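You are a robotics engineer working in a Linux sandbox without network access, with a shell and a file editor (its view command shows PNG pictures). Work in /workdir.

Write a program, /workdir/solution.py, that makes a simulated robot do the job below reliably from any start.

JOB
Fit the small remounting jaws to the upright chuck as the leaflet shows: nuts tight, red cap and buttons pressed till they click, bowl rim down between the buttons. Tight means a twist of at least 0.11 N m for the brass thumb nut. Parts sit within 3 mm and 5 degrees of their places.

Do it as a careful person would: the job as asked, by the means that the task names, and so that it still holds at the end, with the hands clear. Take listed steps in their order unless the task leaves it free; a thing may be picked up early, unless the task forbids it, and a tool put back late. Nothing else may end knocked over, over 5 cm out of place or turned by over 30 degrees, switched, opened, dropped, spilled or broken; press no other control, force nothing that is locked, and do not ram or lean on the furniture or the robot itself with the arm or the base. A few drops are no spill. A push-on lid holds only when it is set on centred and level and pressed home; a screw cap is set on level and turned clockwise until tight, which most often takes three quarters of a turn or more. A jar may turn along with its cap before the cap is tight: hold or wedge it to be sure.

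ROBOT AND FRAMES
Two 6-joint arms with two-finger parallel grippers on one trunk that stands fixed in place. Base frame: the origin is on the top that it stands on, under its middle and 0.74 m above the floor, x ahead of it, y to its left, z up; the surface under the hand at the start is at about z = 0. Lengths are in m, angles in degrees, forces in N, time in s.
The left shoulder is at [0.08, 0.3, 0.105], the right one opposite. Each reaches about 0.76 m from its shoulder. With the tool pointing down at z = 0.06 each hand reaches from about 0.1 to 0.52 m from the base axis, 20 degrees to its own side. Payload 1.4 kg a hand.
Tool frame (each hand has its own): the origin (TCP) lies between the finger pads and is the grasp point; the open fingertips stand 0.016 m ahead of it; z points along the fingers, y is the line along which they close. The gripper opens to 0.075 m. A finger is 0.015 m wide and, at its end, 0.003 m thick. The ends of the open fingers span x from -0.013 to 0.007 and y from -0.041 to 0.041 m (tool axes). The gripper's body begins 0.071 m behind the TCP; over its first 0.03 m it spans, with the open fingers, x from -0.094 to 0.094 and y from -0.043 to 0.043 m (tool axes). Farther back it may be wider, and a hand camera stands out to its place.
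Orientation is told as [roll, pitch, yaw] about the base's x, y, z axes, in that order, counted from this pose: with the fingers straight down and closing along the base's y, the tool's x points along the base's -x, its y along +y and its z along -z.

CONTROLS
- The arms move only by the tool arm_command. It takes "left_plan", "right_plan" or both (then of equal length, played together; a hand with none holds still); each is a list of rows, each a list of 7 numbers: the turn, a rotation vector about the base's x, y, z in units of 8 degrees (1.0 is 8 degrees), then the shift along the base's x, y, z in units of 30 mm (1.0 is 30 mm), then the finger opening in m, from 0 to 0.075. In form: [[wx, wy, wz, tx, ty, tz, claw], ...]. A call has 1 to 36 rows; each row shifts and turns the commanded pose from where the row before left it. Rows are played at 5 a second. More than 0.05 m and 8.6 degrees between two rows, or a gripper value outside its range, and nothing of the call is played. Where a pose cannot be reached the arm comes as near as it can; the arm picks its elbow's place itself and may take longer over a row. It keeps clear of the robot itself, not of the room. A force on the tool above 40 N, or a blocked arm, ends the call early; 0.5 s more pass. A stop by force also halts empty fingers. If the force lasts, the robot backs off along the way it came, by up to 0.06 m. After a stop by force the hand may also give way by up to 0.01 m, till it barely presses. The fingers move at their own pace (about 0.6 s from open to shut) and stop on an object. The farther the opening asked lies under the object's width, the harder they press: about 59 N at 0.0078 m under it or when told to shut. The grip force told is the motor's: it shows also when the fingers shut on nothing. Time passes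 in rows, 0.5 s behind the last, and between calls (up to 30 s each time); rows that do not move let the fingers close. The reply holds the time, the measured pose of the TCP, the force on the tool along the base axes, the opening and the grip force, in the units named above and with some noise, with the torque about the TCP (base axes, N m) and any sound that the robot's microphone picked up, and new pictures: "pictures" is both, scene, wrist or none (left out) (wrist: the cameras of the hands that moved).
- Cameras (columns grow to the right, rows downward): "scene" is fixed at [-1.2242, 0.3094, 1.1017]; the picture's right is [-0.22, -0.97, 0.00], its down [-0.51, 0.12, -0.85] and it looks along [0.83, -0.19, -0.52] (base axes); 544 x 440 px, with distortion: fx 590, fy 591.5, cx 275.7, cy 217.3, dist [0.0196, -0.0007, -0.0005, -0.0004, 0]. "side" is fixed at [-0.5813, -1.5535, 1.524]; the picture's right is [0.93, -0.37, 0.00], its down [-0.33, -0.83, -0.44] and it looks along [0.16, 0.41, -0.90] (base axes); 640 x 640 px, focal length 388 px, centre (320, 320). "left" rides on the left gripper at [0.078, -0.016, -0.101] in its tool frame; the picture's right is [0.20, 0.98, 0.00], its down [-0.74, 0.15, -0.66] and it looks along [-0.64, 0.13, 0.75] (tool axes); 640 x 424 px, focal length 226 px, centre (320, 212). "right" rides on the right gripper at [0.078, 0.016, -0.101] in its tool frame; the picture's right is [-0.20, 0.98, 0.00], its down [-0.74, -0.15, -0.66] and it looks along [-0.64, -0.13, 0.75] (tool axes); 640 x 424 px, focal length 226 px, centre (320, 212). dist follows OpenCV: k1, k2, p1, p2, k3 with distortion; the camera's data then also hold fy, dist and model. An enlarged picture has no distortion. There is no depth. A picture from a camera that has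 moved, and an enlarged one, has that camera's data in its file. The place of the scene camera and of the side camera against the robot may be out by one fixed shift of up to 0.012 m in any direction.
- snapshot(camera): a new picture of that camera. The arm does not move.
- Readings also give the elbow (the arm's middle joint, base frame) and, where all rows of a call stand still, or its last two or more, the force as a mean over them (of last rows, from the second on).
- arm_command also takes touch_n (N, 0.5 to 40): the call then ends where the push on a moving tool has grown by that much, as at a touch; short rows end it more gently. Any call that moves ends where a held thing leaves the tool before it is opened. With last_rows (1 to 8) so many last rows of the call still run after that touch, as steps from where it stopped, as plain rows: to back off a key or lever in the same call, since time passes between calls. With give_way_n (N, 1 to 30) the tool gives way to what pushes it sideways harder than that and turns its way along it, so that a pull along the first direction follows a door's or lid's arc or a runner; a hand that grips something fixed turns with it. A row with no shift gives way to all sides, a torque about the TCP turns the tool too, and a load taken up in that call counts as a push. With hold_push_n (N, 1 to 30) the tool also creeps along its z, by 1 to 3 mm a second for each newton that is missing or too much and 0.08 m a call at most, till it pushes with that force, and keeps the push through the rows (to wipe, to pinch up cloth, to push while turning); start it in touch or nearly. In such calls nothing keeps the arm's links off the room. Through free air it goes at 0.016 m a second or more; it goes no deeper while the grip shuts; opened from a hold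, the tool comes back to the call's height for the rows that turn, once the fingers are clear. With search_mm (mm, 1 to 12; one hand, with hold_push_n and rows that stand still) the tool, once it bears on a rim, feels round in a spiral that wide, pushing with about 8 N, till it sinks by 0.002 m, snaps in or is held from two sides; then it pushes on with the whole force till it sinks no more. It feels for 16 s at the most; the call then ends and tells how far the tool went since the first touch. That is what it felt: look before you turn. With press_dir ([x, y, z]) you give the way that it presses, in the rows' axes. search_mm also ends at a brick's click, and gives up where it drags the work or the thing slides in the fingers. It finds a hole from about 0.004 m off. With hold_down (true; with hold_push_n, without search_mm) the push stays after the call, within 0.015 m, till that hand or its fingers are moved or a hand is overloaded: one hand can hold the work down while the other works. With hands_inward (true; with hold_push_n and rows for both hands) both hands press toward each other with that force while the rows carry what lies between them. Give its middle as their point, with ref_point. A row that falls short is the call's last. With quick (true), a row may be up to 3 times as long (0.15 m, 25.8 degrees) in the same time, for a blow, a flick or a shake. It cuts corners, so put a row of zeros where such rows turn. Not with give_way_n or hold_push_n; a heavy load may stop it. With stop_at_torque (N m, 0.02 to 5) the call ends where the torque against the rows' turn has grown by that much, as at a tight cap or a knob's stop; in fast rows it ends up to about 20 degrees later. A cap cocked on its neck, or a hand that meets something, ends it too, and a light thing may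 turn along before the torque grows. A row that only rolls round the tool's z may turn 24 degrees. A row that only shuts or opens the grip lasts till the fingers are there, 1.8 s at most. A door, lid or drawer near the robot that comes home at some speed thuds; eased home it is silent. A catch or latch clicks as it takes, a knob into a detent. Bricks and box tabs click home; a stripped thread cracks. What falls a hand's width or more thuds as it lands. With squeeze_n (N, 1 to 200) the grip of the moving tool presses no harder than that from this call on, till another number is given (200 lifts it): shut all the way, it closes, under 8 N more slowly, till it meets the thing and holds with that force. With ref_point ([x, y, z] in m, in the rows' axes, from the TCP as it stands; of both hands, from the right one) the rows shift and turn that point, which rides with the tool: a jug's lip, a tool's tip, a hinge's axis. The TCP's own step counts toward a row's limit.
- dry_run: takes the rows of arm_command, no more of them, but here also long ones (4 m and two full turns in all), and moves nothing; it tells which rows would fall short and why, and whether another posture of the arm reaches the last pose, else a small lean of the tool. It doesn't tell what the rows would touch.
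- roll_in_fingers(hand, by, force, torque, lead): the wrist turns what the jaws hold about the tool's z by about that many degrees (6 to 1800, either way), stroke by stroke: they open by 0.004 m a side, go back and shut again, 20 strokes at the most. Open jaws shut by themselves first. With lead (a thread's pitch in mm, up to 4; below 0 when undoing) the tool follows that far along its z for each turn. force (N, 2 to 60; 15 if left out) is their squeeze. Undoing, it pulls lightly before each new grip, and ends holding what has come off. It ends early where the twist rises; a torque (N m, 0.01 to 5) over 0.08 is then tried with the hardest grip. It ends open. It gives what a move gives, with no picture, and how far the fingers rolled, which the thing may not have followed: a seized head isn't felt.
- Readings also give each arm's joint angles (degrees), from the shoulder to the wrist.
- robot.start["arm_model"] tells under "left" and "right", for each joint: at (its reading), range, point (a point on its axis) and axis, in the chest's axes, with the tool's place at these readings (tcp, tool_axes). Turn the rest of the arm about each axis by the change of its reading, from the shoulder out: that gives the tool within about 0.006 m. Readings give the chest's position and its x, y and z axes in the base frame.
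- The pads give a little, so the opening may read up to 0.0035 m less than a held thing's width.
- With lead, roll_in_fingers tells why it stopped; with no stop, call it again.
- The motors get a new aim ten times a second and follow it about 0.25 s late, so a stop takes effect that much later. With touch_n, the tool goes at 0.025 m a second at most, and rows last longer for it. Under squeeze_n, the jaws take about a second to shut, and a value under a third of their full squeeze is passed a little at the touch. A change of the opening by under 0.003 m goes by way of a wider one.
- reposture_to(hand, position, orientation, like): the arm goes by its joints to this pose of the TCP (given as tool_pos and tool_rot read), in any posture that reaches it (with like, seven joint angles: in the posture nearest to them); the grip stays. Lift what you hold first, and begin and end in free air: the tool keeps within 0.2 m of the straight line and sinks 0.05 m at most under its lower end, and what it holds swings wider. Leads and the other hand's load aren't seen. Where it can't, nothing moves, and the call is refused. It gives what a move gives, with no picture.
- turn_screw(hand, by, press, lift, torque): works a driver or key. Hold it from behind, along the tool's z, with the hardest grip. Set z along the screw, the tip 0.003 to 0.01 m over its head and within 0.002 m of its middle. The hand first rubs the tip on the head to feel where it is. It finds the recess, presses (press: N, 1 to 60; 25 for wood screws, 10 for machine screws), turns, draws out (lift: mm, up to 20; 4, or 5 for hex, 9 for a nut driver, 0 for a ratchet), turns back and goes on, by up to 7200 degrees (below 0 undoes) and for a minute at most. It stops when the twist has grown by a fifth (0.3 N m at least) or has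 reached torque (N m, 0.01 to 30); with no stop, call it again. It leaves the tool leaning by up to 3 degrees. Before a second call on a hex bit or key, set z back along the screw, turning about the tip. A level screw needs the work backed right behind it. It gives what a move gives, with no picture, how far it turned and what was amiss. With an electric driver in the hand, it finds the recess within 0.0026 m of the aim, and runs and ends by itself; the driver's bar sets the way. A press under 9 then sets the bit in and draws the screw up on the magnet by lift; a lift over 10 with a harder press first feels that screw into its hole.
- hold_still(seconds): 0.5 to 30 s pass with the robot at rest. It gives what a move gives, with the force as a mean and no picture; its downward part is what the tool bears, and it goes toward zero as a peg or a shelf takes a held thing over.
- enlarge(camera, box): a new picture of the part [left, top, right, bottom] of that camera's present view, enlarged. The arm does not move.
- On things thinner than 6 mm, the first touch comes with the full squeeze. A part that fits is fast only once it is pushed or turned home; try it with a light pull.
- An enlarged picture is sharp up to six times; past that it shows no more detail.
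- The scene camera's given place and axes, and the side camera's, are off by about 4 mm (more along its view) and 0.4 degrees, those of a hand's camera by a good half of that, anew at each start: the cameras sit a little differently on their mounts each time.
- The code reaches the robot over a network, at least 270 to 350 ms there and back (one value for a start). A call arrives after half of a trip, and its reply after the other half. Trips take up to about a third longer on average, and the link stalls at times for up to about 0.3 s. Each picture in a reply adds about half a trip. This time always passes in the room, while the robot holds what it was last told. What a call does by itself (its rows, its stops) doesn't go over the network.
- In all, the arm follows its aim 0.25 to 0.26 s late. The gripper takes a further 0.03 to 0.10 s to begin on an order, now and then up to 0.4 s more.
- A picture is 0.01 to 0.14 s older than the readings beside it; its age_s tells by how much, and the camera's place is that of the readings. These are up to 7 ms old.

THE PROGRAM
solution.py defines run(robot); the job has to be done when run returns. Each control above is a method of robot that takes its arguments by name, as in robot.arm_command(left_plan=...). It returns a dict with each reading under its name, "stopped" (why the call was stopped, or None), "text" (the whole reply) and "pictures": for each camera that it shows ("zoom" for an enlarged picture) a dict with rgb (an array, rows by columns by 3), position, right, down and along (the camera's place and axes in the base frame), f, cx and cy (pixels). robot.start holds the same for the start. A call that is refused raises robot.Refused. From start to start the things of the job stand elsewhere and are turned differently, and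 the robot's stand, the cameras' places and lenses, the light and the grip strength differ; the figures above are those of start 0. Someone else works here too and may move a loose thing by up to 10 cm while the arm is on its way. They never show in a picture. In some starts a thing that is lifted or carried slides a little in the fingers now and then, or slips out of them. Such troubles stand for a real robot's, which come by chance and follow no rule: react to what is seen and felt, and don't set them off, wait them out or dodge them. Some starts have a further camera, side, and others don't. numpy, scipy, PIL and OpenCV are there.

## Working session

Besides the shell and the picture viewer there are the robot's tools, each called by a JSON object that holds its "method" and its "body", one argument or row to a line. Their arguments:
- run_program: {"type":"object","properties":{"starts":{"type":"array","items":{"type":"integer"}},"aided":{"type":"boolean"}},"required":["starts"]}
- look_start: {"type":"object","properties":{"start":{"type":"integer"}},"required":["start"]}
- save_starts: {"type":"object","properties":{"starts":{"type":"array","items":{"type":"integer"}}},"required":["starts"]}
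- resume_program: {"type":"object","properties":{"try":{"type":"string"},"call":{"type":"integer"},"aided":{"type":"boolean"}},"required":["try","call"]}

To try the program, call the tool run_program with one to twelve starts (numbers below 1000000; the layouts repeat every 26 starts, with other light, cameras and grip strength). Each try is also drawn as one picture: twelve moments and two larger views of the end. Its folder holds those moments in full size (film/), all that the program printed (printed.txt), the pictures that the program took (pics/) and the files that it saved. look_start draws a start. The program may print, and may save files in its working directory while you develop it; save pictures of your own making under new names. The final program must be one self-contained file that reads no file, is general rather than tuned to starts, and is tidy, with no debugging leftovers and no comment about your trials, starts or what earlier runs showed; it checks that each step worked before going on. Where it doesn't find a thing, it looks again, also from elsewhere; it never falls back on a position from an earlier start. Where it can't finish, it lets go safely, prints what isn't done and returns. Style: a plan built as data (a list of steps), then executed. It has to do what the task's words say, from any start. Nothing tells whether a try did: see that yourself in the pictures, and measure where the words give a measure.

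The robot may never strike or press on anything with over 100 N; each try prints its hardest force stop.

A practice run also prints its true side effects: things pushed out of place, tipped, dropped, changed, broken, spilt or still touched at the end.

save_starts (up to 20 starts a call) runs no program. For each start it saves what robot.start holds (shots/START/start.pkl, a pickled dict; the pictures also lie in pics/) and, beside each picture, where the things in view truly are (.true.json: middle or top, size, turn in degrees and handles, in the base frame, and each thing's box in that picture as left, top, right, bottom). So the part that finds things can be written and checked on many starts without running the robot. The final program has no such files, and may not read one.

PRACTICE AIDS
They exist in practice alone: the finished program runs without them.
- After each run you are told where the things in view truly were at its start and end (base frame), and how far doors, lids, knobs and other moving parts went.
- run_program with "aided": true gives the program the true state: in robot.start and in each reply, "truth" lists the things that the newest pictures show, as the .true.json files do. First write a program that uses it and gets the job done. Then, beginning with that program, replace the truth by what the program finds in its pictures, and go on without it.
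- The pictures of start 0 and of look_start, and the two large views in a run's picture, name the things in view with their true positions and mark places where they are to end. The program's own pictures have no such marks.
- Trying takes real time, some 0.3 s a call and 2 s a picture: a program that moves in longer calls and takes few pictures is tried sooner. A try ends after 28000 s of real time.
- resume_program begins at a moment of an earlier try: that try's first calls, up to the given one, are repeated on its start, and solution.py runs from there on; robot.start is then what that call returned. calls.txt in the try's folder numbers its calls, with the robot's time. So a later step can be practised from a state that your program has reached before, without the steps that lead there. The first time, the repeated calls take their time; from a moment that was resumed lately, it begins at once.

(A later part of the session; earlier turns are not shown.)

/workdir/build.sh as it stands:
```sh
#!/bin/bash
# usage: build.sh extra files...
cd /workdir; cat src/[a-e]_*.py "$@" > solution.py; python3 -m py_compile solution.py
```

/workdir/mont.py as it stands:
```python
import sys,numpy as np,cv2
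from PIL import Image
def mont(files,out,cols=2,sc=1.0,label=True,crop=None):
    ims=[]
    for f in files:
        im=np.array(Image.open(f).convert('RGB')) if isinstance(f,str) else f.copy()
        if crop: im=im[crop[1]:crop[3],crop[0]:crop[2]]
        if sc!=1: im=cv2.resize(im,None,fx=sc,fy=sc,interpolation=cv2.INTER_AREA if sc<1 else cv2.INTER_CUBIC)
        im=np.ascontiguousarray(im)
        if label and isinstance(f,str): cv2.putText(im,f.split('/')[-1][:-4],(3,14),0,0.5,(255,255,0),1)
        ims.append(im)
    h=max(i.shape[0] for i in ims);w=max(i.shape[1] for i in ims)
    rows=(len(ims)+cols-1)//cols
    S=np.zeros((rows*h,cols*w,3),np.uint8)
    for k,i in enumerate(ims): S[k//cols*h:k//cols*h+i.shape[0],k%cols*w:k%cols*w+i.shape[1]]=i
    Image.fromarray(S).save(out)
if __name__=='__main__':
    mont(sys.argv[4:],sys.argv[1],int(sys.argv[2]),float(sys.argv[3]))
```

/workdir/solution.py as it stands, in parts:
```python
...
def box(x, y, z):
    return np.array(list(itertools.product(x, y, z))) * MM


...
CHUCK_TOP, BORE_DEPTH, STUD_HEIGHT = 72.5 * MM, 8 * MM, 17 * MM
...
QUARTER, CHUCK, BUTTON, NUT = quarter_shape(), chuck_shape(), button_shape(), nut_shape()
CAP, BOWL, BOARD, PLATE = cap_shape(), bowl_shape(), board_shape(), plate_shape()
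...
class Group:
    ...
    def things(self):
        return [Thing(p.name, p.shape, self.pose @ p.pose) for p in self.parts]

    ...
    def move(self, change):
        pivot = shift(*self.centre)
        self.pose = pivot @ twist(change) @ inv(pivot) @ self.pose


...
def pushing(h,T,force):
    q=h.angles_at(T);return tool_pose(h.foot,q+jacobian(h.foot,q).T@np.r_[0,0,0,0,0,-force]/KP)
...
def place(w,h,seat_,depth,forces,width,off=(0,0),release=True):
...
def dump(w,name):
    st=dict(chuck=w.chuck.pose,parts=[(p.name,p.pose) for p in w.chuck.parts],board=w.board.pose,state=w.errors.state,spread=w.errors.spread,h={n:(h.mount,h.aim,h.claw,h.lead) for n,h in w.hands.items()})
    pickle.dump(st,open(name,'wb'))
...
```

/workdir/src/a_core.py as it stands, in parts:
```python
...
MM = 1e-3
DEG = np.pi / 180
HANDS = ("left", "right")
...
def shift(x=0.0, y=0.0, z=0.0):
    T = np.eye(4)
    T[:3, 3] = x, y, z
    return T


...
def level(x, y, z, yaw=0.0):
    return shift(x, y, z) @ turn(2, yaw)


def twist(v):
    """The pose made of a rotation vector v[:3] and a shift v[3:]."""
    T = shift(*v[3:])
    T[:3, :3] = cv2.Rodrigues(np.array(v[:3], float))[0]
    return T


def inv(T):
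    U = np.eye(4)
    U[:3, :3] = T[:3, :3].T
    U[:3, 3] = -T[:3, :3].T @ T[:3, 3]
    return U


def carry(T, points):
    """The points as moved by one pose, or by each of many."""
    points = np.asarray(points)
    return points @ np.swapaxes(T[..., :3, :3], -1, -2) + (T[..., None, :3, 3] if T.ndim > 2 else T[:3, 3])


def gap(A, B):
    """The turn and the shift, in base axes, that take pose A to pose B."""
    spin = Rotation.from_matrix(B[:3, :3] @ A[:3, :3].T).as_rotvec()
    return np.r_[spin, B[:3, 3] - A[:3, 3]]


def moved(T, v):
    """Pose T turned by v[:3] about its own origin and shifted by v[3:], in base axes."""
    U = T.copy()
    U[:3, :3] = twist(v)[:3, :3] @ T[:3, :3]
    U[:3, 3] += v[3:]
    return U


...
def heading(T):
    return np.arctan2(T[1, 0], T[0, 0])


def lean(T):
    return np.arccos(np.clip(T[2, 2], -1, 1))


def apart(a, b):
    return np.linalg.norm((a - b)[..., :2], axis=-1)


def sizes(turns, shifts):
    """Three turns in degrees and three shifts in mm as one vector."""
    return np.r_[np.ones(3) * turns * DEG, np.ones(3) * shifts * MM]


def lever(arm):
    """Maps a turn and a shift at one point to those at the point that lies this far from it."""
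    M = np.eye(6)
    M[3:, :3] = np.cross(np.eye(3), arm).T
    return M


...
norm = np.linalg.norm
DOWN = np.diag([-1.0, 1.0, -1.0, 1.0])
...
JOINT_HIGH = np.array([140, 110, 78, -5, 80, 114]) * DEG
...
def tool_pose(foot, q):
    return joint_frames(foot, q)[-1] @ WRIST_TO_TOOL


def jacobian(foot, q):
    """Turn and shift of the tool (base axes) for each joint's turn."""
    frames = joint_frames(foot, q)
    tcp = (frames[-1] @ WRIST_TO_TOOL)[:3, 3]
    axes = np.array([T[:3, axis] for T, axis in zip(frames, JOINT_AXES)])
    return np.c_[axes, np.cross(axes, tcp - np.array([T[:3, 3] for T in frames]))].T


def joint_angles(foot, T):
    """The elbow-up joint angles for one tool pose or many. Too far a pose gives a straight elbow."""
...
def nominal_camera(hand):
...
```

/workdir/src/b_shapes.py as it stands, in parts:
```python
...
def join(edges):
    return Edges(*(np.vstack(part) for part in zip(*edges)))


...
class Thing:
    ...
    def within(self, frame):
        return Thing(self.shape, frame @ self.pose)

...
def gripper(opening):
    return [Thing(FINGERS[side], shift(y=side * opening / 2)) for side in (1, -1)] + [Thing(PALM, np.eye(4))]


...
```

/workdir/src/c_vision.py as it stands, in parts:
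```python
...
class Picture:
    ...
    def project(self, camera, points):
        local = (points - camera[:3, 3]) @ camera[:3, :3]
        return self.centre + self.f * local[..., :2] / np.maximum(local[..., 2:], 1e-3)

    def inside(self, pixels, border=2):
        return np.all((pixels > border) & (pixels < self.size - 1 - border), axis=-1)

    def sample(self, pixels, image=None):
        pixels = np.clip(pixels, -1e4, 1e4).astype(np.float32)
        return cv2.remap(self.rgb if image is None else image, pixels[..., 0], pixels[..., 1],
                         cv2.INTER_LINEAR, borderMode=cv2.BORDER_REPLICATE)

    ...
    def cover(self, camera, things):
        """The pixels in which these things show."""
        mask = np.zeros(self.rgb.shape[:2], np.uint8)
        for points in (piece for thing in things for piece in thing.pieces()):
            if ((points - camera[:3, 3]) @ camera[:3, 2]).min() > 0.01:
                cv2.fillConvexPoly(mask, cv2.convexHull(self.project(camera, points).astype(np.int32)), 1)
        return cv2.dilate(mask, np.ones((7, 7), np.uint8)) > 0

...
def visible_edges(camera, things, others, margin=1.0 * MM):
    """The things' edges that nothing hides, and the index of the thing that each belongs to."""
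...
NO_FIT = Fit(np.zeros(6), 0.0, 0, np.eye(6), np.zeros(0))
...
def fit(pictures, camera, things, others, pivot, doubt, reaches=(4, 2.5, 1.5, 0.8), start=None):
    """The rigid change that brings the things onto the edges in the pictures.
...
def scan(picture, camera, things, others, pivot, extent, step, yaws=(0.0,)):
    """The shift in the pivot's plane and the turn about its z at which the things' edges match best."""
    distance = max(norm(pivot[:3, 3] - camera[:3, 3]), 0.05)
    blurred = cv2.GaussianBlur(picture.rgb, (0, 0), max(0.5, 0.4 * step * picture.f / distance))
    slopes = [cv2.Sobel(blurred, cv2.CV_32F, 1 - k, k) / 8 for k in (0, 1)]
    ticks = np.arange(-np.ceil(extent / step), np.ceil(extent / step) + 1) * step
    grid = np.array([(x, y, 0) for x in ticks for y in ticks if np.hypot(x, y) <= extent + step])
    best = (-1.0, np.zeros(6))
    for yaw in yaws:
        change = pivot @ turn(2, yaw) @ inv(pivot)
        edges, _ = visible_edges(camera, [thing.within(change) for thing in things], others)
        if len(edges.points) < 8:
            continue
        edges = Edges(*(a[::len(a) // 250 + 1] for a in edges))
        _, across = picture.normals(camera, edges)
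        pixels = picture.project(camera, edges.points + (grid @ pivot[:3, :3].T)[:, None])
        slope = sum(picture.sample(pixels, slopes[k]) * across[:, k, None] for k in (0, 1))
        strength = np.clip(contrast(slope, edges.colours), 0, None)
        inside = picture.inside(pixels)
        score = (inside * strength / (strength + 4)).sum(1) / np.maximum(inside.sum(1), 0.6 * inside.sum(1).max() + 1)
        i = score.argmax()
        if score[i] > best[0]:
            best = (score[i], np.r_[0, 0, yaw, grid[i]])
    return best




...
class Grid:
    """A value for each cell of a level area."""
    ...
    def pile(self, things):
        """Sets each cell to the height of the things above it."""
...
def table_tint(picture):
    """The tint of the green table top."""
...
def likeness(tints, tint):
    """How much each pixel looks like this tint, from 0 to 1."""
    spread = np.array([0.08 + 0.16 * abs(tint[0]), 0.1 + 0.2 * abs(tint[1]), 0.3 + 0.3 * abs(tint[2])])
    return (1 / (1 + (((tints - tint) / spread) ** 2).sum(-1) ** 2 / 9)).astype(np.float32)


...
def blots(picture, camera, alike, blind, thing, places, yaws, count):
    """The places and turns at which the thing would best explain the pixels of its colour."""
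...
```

```bash
cd /workdir && cat > src/d_hand.py <<'EOF'
# ---------------------------------------------------------------- the hands

class Trouble(Exception):
    """Something did not work out."""


ROW_SHIFT, ROW_TURN, MOST_ROWS, WIDE_OPEN = 40 * MM, 8.2 * DEG, 36, 75 * MM
JOINT_LAG = np.array([0.25, 0.6, 0.5, 0.55, 0.45, 0.4]) * DEG
JOINT_PLAY = np.array([0.35, 0.02, 0.02, 0.2, 0.17, 0.15]) * DEG
JOINT_STIFFNESS = np.array([80, 80, 80, 10, 10, 10])
ROCKING = np.outer([1.2, -1.05, 0.9, -0.8, 0.7, -0.6, 0.5, -0.4, 0.3, -0.2, 0.0], [0.5, 1, -1, 1, 0.9, 0.8]) * DEG

# An arm errs by its joints' zeros, their sag, its foot's place and its tool's place,
# and by some more that holds only near one posture.
PASSING_ERROR = np.r_[JOINT_PLAY / 2, sizes(0.3, 1.0)]
ARM_ERROR = np.r_[np.full(6, 1.8 * DEG), np.full(3, 0.5 * DEG), sizes(0.5, 4), sizes(0.3, 1.2), PASSING_ERROR]


class Errors:
    """A Kalman filter for how far each tool lies from its reading and each thing from its known place."""

    def __init__(self):
        self.owners, self.state, self.spread = [], np.zeros(0), np.zeros((0, 0))

    def add(self, owner, doubt):
        self.owners += [owner] * len(doubt)
        self.state = np.r_[self.state, 0 * doubt]
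        self.spread = block_diag(self.spread, np.diag(doubt ** 2))

    def entries(self, owner):
        return np.flatnonzero([o is owner for o in self.owners])

    def remove(self, owner):
        kept = np.flatnonzero([o is not owner for o in self.owners])
        self.owners = [self.owners[i] for i in kept]
        self.state, self.spread = self.state[kept], self.spread[np.ix_(kept, kept)]

    def loosen(self, entries, doubt):
        self.spread[entries, entries] += doubt ** 2

    def fade(self, entries, keep, doubt):
        self.state[entries] *= keep
        self.spread[entries] *= keep[:, None]
        self.spread[:, entries] *= keep
        self.loosen(entries, np.sqrt(1 - keep ** 2) * doubt)

    def learn(self, effect, prior, found):
        gain = self.spread @ effect.T @ np.linalg.inv(prior)
        self.state += gain @ found.change
        self.spread += gain @ (found.spread - prior) @ gain.T
        self.spread = (self.spread + self.spread.T) / 2


class Hand:
    """One arm. Poses are true poses, unless they are called read or aim."""

    def __init__(self, robot, name, errors):
        self.robot, self.name, self.errors = robot, name, errors
        errors.add(self, ARM_ERROR)
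        self.entries = errors.entries(self)
        points = np.array(robot.start["arm_model"][name]["point"])
        self.foot = np.r_[points[0, :2], points[1, 2]] + robot.start["chest position"]
        self.mount = nominal_camera(name)
        self.claw, self.held, self.green = WIDE_OPEN, None, None
        self.q = np.zeros(6)
        self.take_in(robot.start)
        self.aim = self.read
        self.lead = np.array([-JOINT_LAG, JOINT_LAG])

    def take_in(self, reply):
        self.read = shift(*reply[self.name + "_tool_pos"])
        self.read[:3, :3] = Rotation.from_euler("xyz", reply[self.name + "_tool_rot"], degrees=True).as_matrix()
        self.read = self.read @ DOWN
        self.opening = reply[self.name + "_opening"]
        before, self.q = self.q, joint_angles(self.foot, self.read)
        turns = abs(self.q - before)
        keep = np.exp(-np.r_[turns / JOINT_PLAY / 2 + 0.1, np.full(6, norm(turns) / (60 * DEG))])
        self.errors.fade(self.entries[-len(keep):], keep, PASSING_ERROR)
        self.pictures = [Picture(p) for camera, p in reply.get("pictures", {}).items() if camera == self.name]
        return reply

    def effect(self, T):
        """How each of the arm's errors turns and shifts the tool at this pose."""
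        J = jacobian(self.foot, joint_angles(self.foot, T))
        sag = J[:, 1:4] * (-J[5, 1:4] / 0.3 - [1, 0.9, 0])
        return np.c_[J, sag, lever(T[:3, 3] - self.foot), np.kron(np.eye(2), T[:3, :3]), J, np.eye(6)]

    @property
    def tool(self):
        return moved(self.read, self.effect(self.read) @ self.errors.state[self.entries])

    @property
    def camera(self):
        return self.tool @ self.mount

    def reading_at(self, pose):
        T = pose
        for _ in range(4):
            T = moved(pose, -self.effect(T) @ self.errors.state[self.entries])
        return T

    def angles_at(self, pose):
        return joint_angles(self.foot, self.reading_at(pose))

    def rough_angles(self, poses):
        """As angles_at, for many poses at once, from the main errors alone."""
        state = self.errors.state[self.entries]
        return joint_angles(self.foot + state[12:15], poses @ inv(twist(state[15:21]))) - state[:6]

    def body(self):
        """The gripper and what it holds."""
        tool = self.tool
        return [thing.within(tool) for thing in gripper(self.opening) + [self.held] * bool(self.held)]

    def play(self, aims, claws=None, **options):
        """Sends the tool through these aims, one a row."""
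        rows = []
        for aim, claw in zip(aims, claws or [self.claw] * len(aims)):
            step = gap(self.aim, aim)
            rows.append([float(v) for v in np.r_[step[:3] / (8 * DEG), step[3:] / (30 * MM), claw]])
            self.aim, self.claw = aim, claw
        while rows:
            rows, plan = rows[MOST_ROWS:], {self.name + "_plan": rows[:MOST_ROWS]}
            reply = self.take_in(self.robot.arm_command(**plan, **({} if rows else options)))
            if reply["stopped"] or "out of reach" in reply["text"]:
                self.aim = self.read
                raise Trouble(f"the {self.name} hand stopped: {reply['stopped'] or 'out of reach'}")
        return reply

    @staticmethod
    def line(start, end, step=ROW_SHIFT):
        change = gap(start, end)
        count = int(max(1, np.ceil(norm(change[3:]) / step), np.ceil(norm(change[:3]) / ROW_TURN)))
        return [moved(start, change * (i + 1) / count) for i in range(count)]

    def swing(self, start, end):
        """Aims from one pose to another along which all joints turn evenly."""
        a, b = (joint_angles(self.foot, T) for T in (start, end))
        for count in itertools.count(1):
            aims = [start] + [tool_pose(self.foot, a + (b - a) * i / count) for i in range(1, count)] + [end]
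            steps = np.array([gap(A, B) for A, B in zip(aims, aims[1:])])
            if norm(steps[:, :3], axis=1).max() < ROW_TURN and norm(steps[:, 3:], axis=1).max() < ROW_SHIFT:
                return aims[1:]
            if count > 100:
                raise Trouble(f"the {self.name} hand can't reach that far")

    def settle(self, aims, **options):
        """Ends these aims by rocking every joint less and less, which frees it from its friction."""
        q = joint_angles(self.foot, aims[-1])
        self.play(aims + [tool_pose(self.foot, q + turns) for turns in ROCKING], **options)
        self.lead = q - self.q + [-JOINT_LAG, JOINT_LAG]

    def drive(self, path, **options):
        """Turns the joints through these angles, leading each by as much as it is known to trail."""
        way = np.sign(path[-1] - self.q) * (abs(path[-1] - self.q) > 0.03 * DEG)
        lead = self.lead.mean(0) + way * (self.lead[1] - self.lead[0]) / 2
        aims = [tool_pose(self.foot, q + lead) for q in path]
        self.play(self.line(self.aim, aims[0]) + aims[1:] + aims[-1:], **options)
        return way

    def steer(self, path, **options):
        """As drive, through free air: how far each joint then trails is kept for the next move."""
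        way = self.drive(path, **options)
        for j in np.flatnonzero(way):
            self.lead[int(way[j] > 0), j] += 0.7 * np.clip(path[-1][j] - self.q[j], -0.4 * DEG, 0.4 * DEG)

    def straight(self, pose, step=12 * MM):
        return [joint_angles(self.foot, T) for T in self.line(self.read, self.reading_at(pose), step)]

    def press(self, q, force, **options):
        """Aims beyond these angles by as much as it takes to push straight down with this force."""
        q = q + self.lead.mean(0) - jacobian(self.foot, q)[5] * force / JOINT_STIFFNESS
        aims = self.line(self.aim, tool_pose(self.foot, np.minimum(q, JOINT_HIGH)), 10 * MM)
        return self.play(aims + aims[-1:] * 2, **options)

    def relax(self, **options):
        """Stops pushing."""
        self.play(self.line(self.aim, tool_pose(self.foot, self.q + self.lead.mean(0)), 15 * MM), **options)

    def grip(self, claw, **options):
        return self.play([self.aim] * 3, [claw] * 3, **options)

    def see(self, points=None):
        """Makes sure of a picture, and adds an enlarged one of these points."""
        if not self.pictures:
            self.pictures = [Picture(self.robot.snapshot(camera=self.name)["pictures"][self.name])]
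        if points is not None:
            picture = self.pictures[0]
            pixels = np.clip(picture.project(self.camera, points), 0, picture.size)
            low, high = pixels.min(0), pixels.max(0)
            half = picture.size * np.clip(((high - low + 24) / picture.size).max(), 1 / 5, 0.6) / 2
            middle = np.clip((low + high) / 2, half, picture.size - half)
            frame = [int(v) for v in np.r_[middle - half, middle + half]]
            self.pictures.append(Picture(self.robot.enlarge(camera=self.name, box=frame)["pictures"]["zoom"]))

    def set_camera(self):
        """Finds where the camera sits on the gripper from how the fingers show."""
        self.see(carry(self.tool, box((-40, 10), (-50, 50), (-30, 15))))
        found = fit(self.pictures, self.mount, gripper(self.claw)[:2], [], shift(*self.mount[:3, 3]),
                    np.diag(sizes(0.05, 2.5) ** 2), (7, 5, 4, 2.5, 1.5, 0.8, 0.6))
        if found.quality > 0.5:
            self.mount = moved(self.mount, -found.change)
        return found.quality > 0.5
EOF
cat > src/e_world.py <<'EOF'
# ---------------------------------------------------------------- what stands where

STOCK = {BOARD: 1, QUARTER: 4, BOWL: 1, CHUCK: 1, CAP: 1, NUT: 4, BUTTON: 8}
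SMALL = (CAP, NUT, BUTTON)
TURNS = {BOARD: np.arange(0, 180, 10) * DEG, QUARTER: np.arange(0, 360, 12) * DEG}
SIGHT = sizes(0.12, 0.12)
FINE_REACHES = (3.5, 2.5, 1.5, 0.8, 0.6)
REACH = 0.68


class World:
    def __init__(self, robot):
        self.errors = Errors()
        self.hands = [Hand(robot, name, self.errors) for name in HANDS]
        self.things = []
        self.fitted = []
        self.table = Grid(10 * MM)
        low, high = (extreme([hand.read[:2, 3] for hand in self.hands], axis=0) for extreme in (np.min, np.max))
        x, y, _ = np.moveaxis(self.table.points(), -1, 0)
        self.table.values[(x < high[0] + 0.03) & (y > low[1] - 0.08) & (y < high[1] + 0.08)] = 1

    def all_of(self, shape):
        return [thing for thing in self.things if thing.shape is shape]

    @property
    def chuck(self):
        return self.all_of(CHUCK)[0]

    def missing(self, shape):
        known = self.things + self.fitted + [hand.held for hand in self.hands if hand.held]
        return STOCK[shape] - sum(thing.shape is shape for thing in known)

    def with_parts(self, thing):
        """The thing, and for the chuck all that is fitted to it."""
        return [thing] + [part.within(thing.pose) for part in self.fitted if thing.shape is CHUCK]

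    def everything(self, but=None):
        return [piece for thing in self.things if thing is not but for piece in self.with_parts(thing)]

    def around(self, hand, thing):
        """All that may hide the thing from this hand's camera."""
        eye = hand.camera[:3, 3]
        between = np.linspace(eye, thing.centre, 8)
        size = np.ptp(thing.shape.points[:, 1]) / 2 + 0.04 * (thing.shape is CHUCK) + 0.02
        return hand.body() + [other for other in self.everything(but=thing)
                              if apart(between, other.centre).min() < size + np.ptp(other.shape.points[:, 1]) / 2]

    def relief(self):
        bases = [Thing(CHUCK_BASE, shift(*chuck.pose[:2, 3])) for chuck in self.all_of(CHUCK)]
        return Grid(2 * MM).pile(self.everything() + bases)

    def unknown(self):
        """How deep each cell lies in the area where no table has been seen, and where a wall may stand."""
        free = (self.table.values > 0) | (Grid(self.table.cell).pile(self.everything()).values > 0)
        free |= ndimage.binary_closing(free, iterations=4)
        depth = Grid(self.table.cell)
        depth.values = ndimage.distance_transform_edt(~free) * depth.cell
        return depth

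    def add(self, thing, stray, yaw):
        self.things.append(thing)
        self.errors.add(thing, np.array([0.15 * DEG, 0.15 * DEG, yaw, stray, stray, 0.3 * MM]))

    def remove(self, thing):
        self.things.remove(thing)
        self.errors.remove(thing)

    def look(self, hand, thing, stray=0.0, least=0.5):
        """Fits the thing in the hand's picture, which corrects the places of both. It may have strayed that far."""
        hand.see()
        errors, camera, pivot = self.errors, hand.camera, shift(*thing.centre)
        pieces, others, entries = self.with_parts(thing), self.around(hand, thing), errors.entries(thing)
        turns = thing.shape in TURNS or thing.shape is CHUCK or lean(thing.pose) > 20 * DEG
        errors.loosen(entries, np.array([0, 0, stray / 0.1 * turns, stray, stray, 0]))
        effect = np.zeros((6, len(errors.state)))
        effect[:, hand.entries] = -lever(thing.centre - hand.tool[:3, 3]) @ hand.effect(hand.read)
        effect[:, entries] = np.eye(6)

        def expected():
            return effect @ errors.spread @ effect.T + np.diag(SIGHT ** 2)

        prior, found = expected(), NO_FIT
        doubt = np.sqrt(np.diag(prior))
        if doubt[3:5].max() < 1.5 * MM:
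            found = fit(hand.pictures, camera, pieces, others, pivot, prior, FINE_REACHES)
        if found.quality < least + 0.1:
            count = min(int(doubt[2] / DEG), 18) * turns
            start = scan(hand.pictures[0], camera, pieces, others, pivot,
                         np.clip(3 * doubt[3:5].max(), 10 * MM, 24 * MM), 2 * MM, np.arange(-count, count + 1) * 2.5 * DEG)
            surprise = np.maximum(norm(start[3:]) / 2 - doubt[3:5].max(), 0) * np.array([0, 0, 0, 1, 1, 1])
            wide = prior + np.diag(surprise ** 2)
            second = fit(hand.pictures, camera, pieces, others, pivot, wide, (5, 4) + FINE_REACHES, start)
            if second.quality > max(found.quality + 0.05, least):
                errors.loosen(hand.entries[-6:], surprise)
                prior, found = expected(), second
        if found.quality < least or found.count < 20:
            return False
        errors.learn(effect, prior, found)
        for known in self.things:
            entries, pivot = errors.entries(known), shift(*known.centre)
            known.pose = pivot @ twist(errors.state[entries]) @ inv(pivot) @ known.pose
            errors.state[entries] = 0
        return True

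    def in_view(self, hand, thing):
        camera = hand.camera
        ahead = thing.centre - camera[:3, 3]
        return (0.03 < ahead @ camera[:3, 2] and norm(ahead) < 0.42
                and hand.pictures[0].inside(hand.pictures[0].project(camera, thing.centre), 10))

    def take_bearings(self, hand):
        """Fits the large things that show in the hand's picture."""
        hand.see()
        for thing in [t for t in self.things if t.shape not in SMALL and self.in_view(hand, t)]:
            self.look(hand, thing, least=0.6)

    def find(self, hand, shape):
        """Seeks in the hand's picture the things of this shape that are missing."""
        picture = hand.pictures[0]
        alike = likeness(picture.tints() - hand.green, shape.tint)
        floor = Grid(3 * MM if shape in SMALL else 6 * MM)
        floor.pile(self.all_of(BOARD) if shape in SMALL else [])
        places = (floor.points() + floor.values[..., None] * [0, 0, 1]).reshape(-1, 3)
        places = places[(apart(places, hand.camera[:3, 3]) < 0.35)
                        & np.any([apart(places, h.foot) < REACH for h in self.hands], axis=0)]
        if shape in (BUTTON, CAP):
            places = places[places[:, 2] > 0]
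        rest = shift(-shape.middle[0], 0, CHUCK_TOP * (shape is CHUCK))
        similar = [thing for thing in self.everything() if norm(thing.shape.tint - shape.tint) < 0.3]
        blind = picture.cover(hand.camera, hand.body() + similar)
        seen_from = hand.camera
        for pose in blots(picture, seen_from, alike, blind, Thing(shape, rest), places, TURNS.get(shape, [0]),
                          self.missing(shape) + 2):
            if self.missing(shape) > 0:
                correction = hand.camera @ inv(seen_from)
                x, y, _ = carry(correction, pose[:3, 3])
                thing = Thing(shape, level(x, y, pose[2, 3], heading(correction @ pose)) @ rest)
                self.add(thing, 4 * MM if shape in SMALL else 8 * MM, 30 * DEG if shape is CHUCK else 6 * DEG)
                twin = any(norm(other.centre - thing.centre) < 15 * MM for other in self.all_of(shape)[:-1])
                if twin or not self.look(hand, thing, least=0.55 if shape is CHUCK else 0.68):
                    self.remove(thing)

    def take_stock(self, hand):
        """Learns what it can from the hand's picture: missing things, and where there is bare table."""
        hand.see()
        picture = hand.pictures[0]
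        if hand.green is None:
            hand.green = table_tint(picture)
        if hand.green is None:
            return
        self.take_bearings(hand)
        for shape in STOCK:
            if self.missing(shape) > 0:
                self.find(hand, shape)
        camera, points = hand.camera, self.table.points()
        pixels = picture.project(camera, points)
        shown = picture.inside(pixels) & (norm(points - camera[:3, 3], axis=-1) < 0.5)
        shown &= (points - camera[:3, 3]) @ camera[:3, 2] > 0.03
        tints = picture.sample(pixels, picture.tints()) - hand.green
        self.table.values[shown & (norm(tints[..., :2], axis=-1) < 0.09)] = 1
EOF
python3 - <<'EOF'
p='/workdir/src/c_vision.py';s=open(p).read()
s=s.replace('''            best = (score[i], np.r_[0, 0, yaw, grid[i]])
    return best
''','''            best = (score[i], np.r_[0, 0, yaw, grid[i]])
    return best[1]
''')
open(p,'w').write(s)
EOF
cat > devv.py <<'EOF'
import glob as _g
for _f in sorted(_g.glob('/workdir/src/[a-h]_*.py')): exec(compile(open(_f).read(),_f,'exec'))
import pickle,glob,json,time,sys
from mont import mont
np.set_printoptions(precision=2,suppress=True,linewidth=200)
U=np.r_[[DEG]*3,[MM]*3]
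def draw(pic,camera,things,others=(),col=(255,0,0),im=None):
    im=np.clip(pic.rgb,0,255).astype(np.uint8).copy() if im is None else im
    if not things: return im
    e,_=visible_edges(camera,things,others)
    for u in pic.project(camera,e.points):
        if pic.inside(u): cv2.circle(im,(int(round(u[0])),int(round(u[1]))),1 if pic.f>300 else 0,col,-1)
    return im
def truth(s):
    T={}
    for f in glob.glob(f'/workdir/shots/{s}/pics/*.true.json'):
        for t in json.load(open(f))['things']: T[(t['name'],tuple(t['centre']))]=t
    return list(T.values())
class Fake:
    def __init__(s,start): s.start=start
EOF
cat > t1.py <<'EOF'
from devv import *
ims=[]
for s in map(int,sys.argv[1:]):
    D=pickle.load(open(f'runs/007_start{s}/log.pkl','rb'))
    w=World(Fake(D[0]));t0=time.time()
    for r in D:
        for h in w.hands:
            h.take_in(r);n=len(w.things);w.take_stock(h)
            print(h.name[0],''.join(t.shape.name[:2]+' ' for t in w.things[n:]),end='| ')
            ims.append(draw(h.pictures[0],h.camera,w.everything(),h.body()))
    print('\n',s,'%.1fs'%(time.time()-t0),{k.name:w.missing(k) for k in STOCK if w.missing(k)})
    T=truth(s);print('  err',[(t.shape.name[:2],round(min(apart(np.array(u['centre']),t.centre) for u in T)/MM)) for t in w.things if t.shape is not CHUCK],[c.pose[:2,3].round(3) for c in w.all_of(CHUCK)])
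    u=w.unknown().values;ims.append(cv2.resize(np.dstack([np.clip(u*3000,0,255),w.table.values*120,cv2.resize(w.relief().values,u.shape[::-1])*3000]).astype(np.uint8)[::-1,::-1],(640,390),interpolation=0))
mont(ims[:11],'v/a.png',3,0.8)
EOF
python3 t1.py 2 11 16 23 14 9
```

```text
l bo | r qu qu | l | r qu qu ch | l | r | l | r bo ca bu bu bu bu | l bu bu bu bu | r | 
 2 6.9s {'nut': 4}
  err [('bo', 5), ('qu', 5), ('qu', 9), ('qu', 11), ('qu', 11), ('bo', 12), ('ca', 93), ('bu', 51), ('bu', 60), ('bu', 13), ('bu', 61), ('bu', 52), ('bu', 36), ('bu', 87), ('bu', 80)] [array([ 0.3 , -0.17])]
l bo | r qu | l bo nu nu nu nu bu bu bu bu bu bu | r qu ch | l bu bu | r qu | l | r qu | l ca | r | 
 11 7.0s {}
  err [('bo', 19), ('qu', 8), ('bo', 28), ('nu', 51), ('nu', 26), ('nu', 73), ('nu', 23), ('bu', 31), ('bu', 17), ('bu', 28), ('bu', 19), ('bu', 12), ('bu', 19), ('qu', 10), ('bu', 20), ('bu', 23), ('qu', 6), ('qu', 6), ('ca', 34)] [array([ 0.35, -0.07])]
l bo nu nu nu nu bu bu bu | r | l qu ch ca bu bu bu bu bu | r | l qu qu | r | l qu | r | l | r | 
 16 6.6s {'bowl': 1}
  err [('bo', 21), ('nu', 21), ('nu', 20), ('nu', 23), ('nu', 20), ('bu', 23), ('bu', 22), ('bu', 22), ('qu', 14), ('ca', 20), ('bu', 21), ('bu', 24), ('bu', 38), ('bu', 20), ('bu', 40), ('qu', 17), ('qu', 17), ('qu', 7)] [array([0.34, 0.25])]
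l | r qu | l bo ch ca nu nu nu bu bu bu bu bu bu bu bu | r | l qu nu | r | l | r | l | r qu qu | 
 23 9.9s {'bowl': 1}
  err [('qu', 5), ('bo', 7), ('ca', 7), ('nu', 39), ('nu', 39), ('nu', 41), ('bu', 8), ('bu', 6), ('bu', 7), ('bu', 7), ('bu', 7), ('bu', 35), ('bu', 7), ('bu', 7), ('qu', 4), ('nu', 54), ('qu', 5), ('qu', 7)] [array([0.35, 0.05])]
l qu qu bo | r qu qu | l | r ch | l | r | l | r | l | r | 
 14 4.9s {'board': 1, 'cap': 1, 'nut': 4, 'button': 8}
  err [('qu', 14), ('qu', 14), ('bo', 11), ('qu', 8), ('qu', 9)] [array([ 0.35, -0.07])]
l | r qu ch | l nu nu nu | r | l | r qu qu | l | r | l bo | r | 
 9 10.1s {'board': 1, 'quarter': 1, 'cap': 1, 'nut': 1, 'button': 8}
  err [('qu', 12), ('nu', 21), ('nu', 20), ('nu', 20), ('qu', 11), ('qu', 11), ('bo', 14)] [array([ 0.36, -0.17])]
```

```bash
cd /workdir && ls src && python3 t1.py 9
```

```text
a_core.py
b_shapes.py
c_vision.py
d_hand.py
e_world.py
l | r qu ch | l nu nu nu | r | l | r qu qu | l | r | l bo | r | 
 9 10.3s {'board': 1, 'quarter': 1, 'cap': 1, 'nut': 1, 'button': 8}
  err [('qu', 12), ('nu', 21), ('nu', 20), ('nu', 20), ('qu', 11), ('qu', 11), ('bo', 14)] [array([ 0.36, -0.17])]
```

View /workdir/v/a.png

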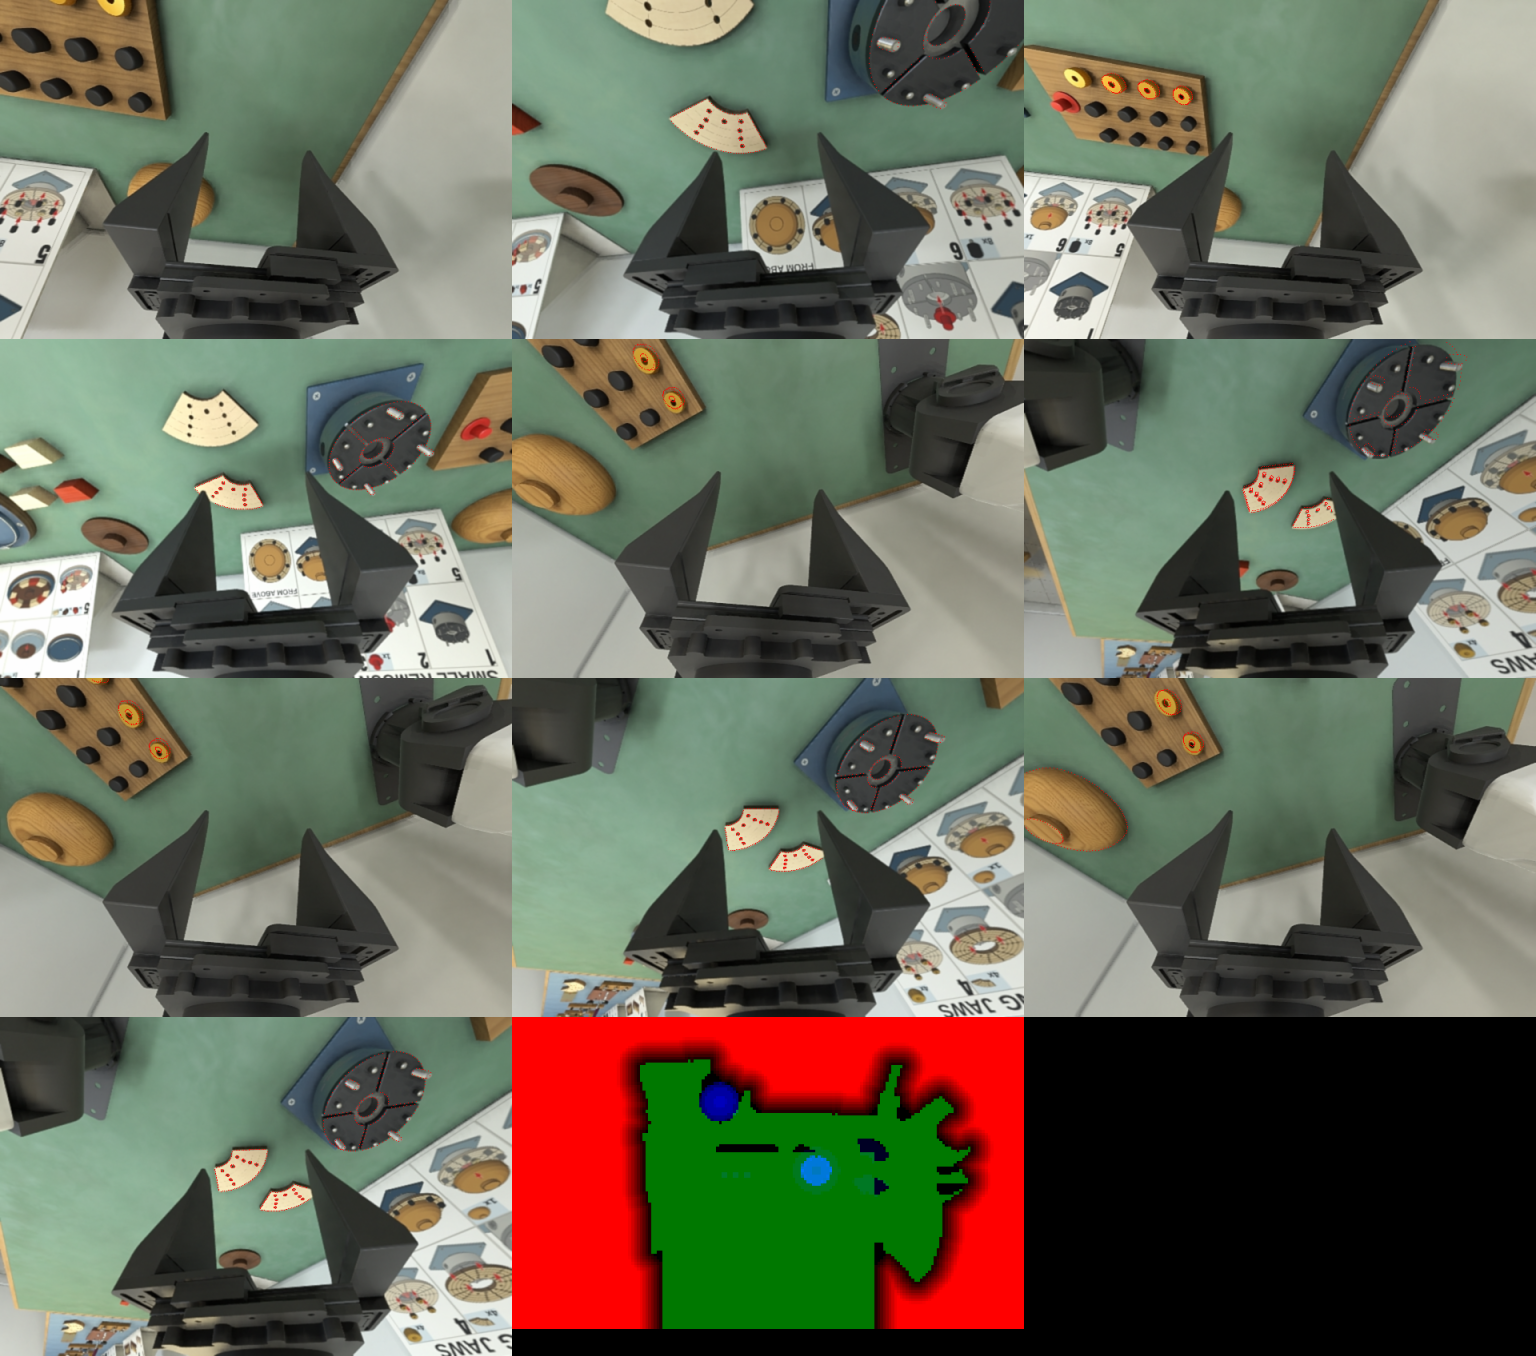

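```bash
cd /workdir && mkdir -p x && cat > x/survey.py <<'EOF'

import pickle
SURVEY = {"left": [[-25, 12, -17, -16, 0, 9], [3, -9, -5, -15, -5, 91], [-14, -14, 5, -11, -4, 110], [-46, -14, 6, -12, -3, 42],[0,-42,18,-10,0,0]],
          "right": [[-6, -7, -3, -9, 3, -61], [37, -22, 3, -11, 7, -87], [43, -17, 16, -8, 0, 8], [-13, -19, 17, -8, 1, -23],[0,-42,18,-10,0,0]]}
def run(robot):
    w=World(robot);D=[]
    for h in w.hands:
        print(h.set_camera(),end=' ')
        for q in SURVEY[h.name]:
            a=tool_pose(h.foot,np.array(q)*DEG)
            try: D.append((h.name,h.play(h.swing(h.aim,a)+[a,a],pictures='wrist')))
            except Trouble as t: print(q,t)
    st=dict(robot.start);st['pictures']={k:v for k,v in st['pictures'].items() if k in HANDS}
    pickle.dump((st,D,[h.mount for h in w.hands]),open('log.pkl','wb'))
EOF
./build.sh x/survey.py
```

```text
(no output)
```

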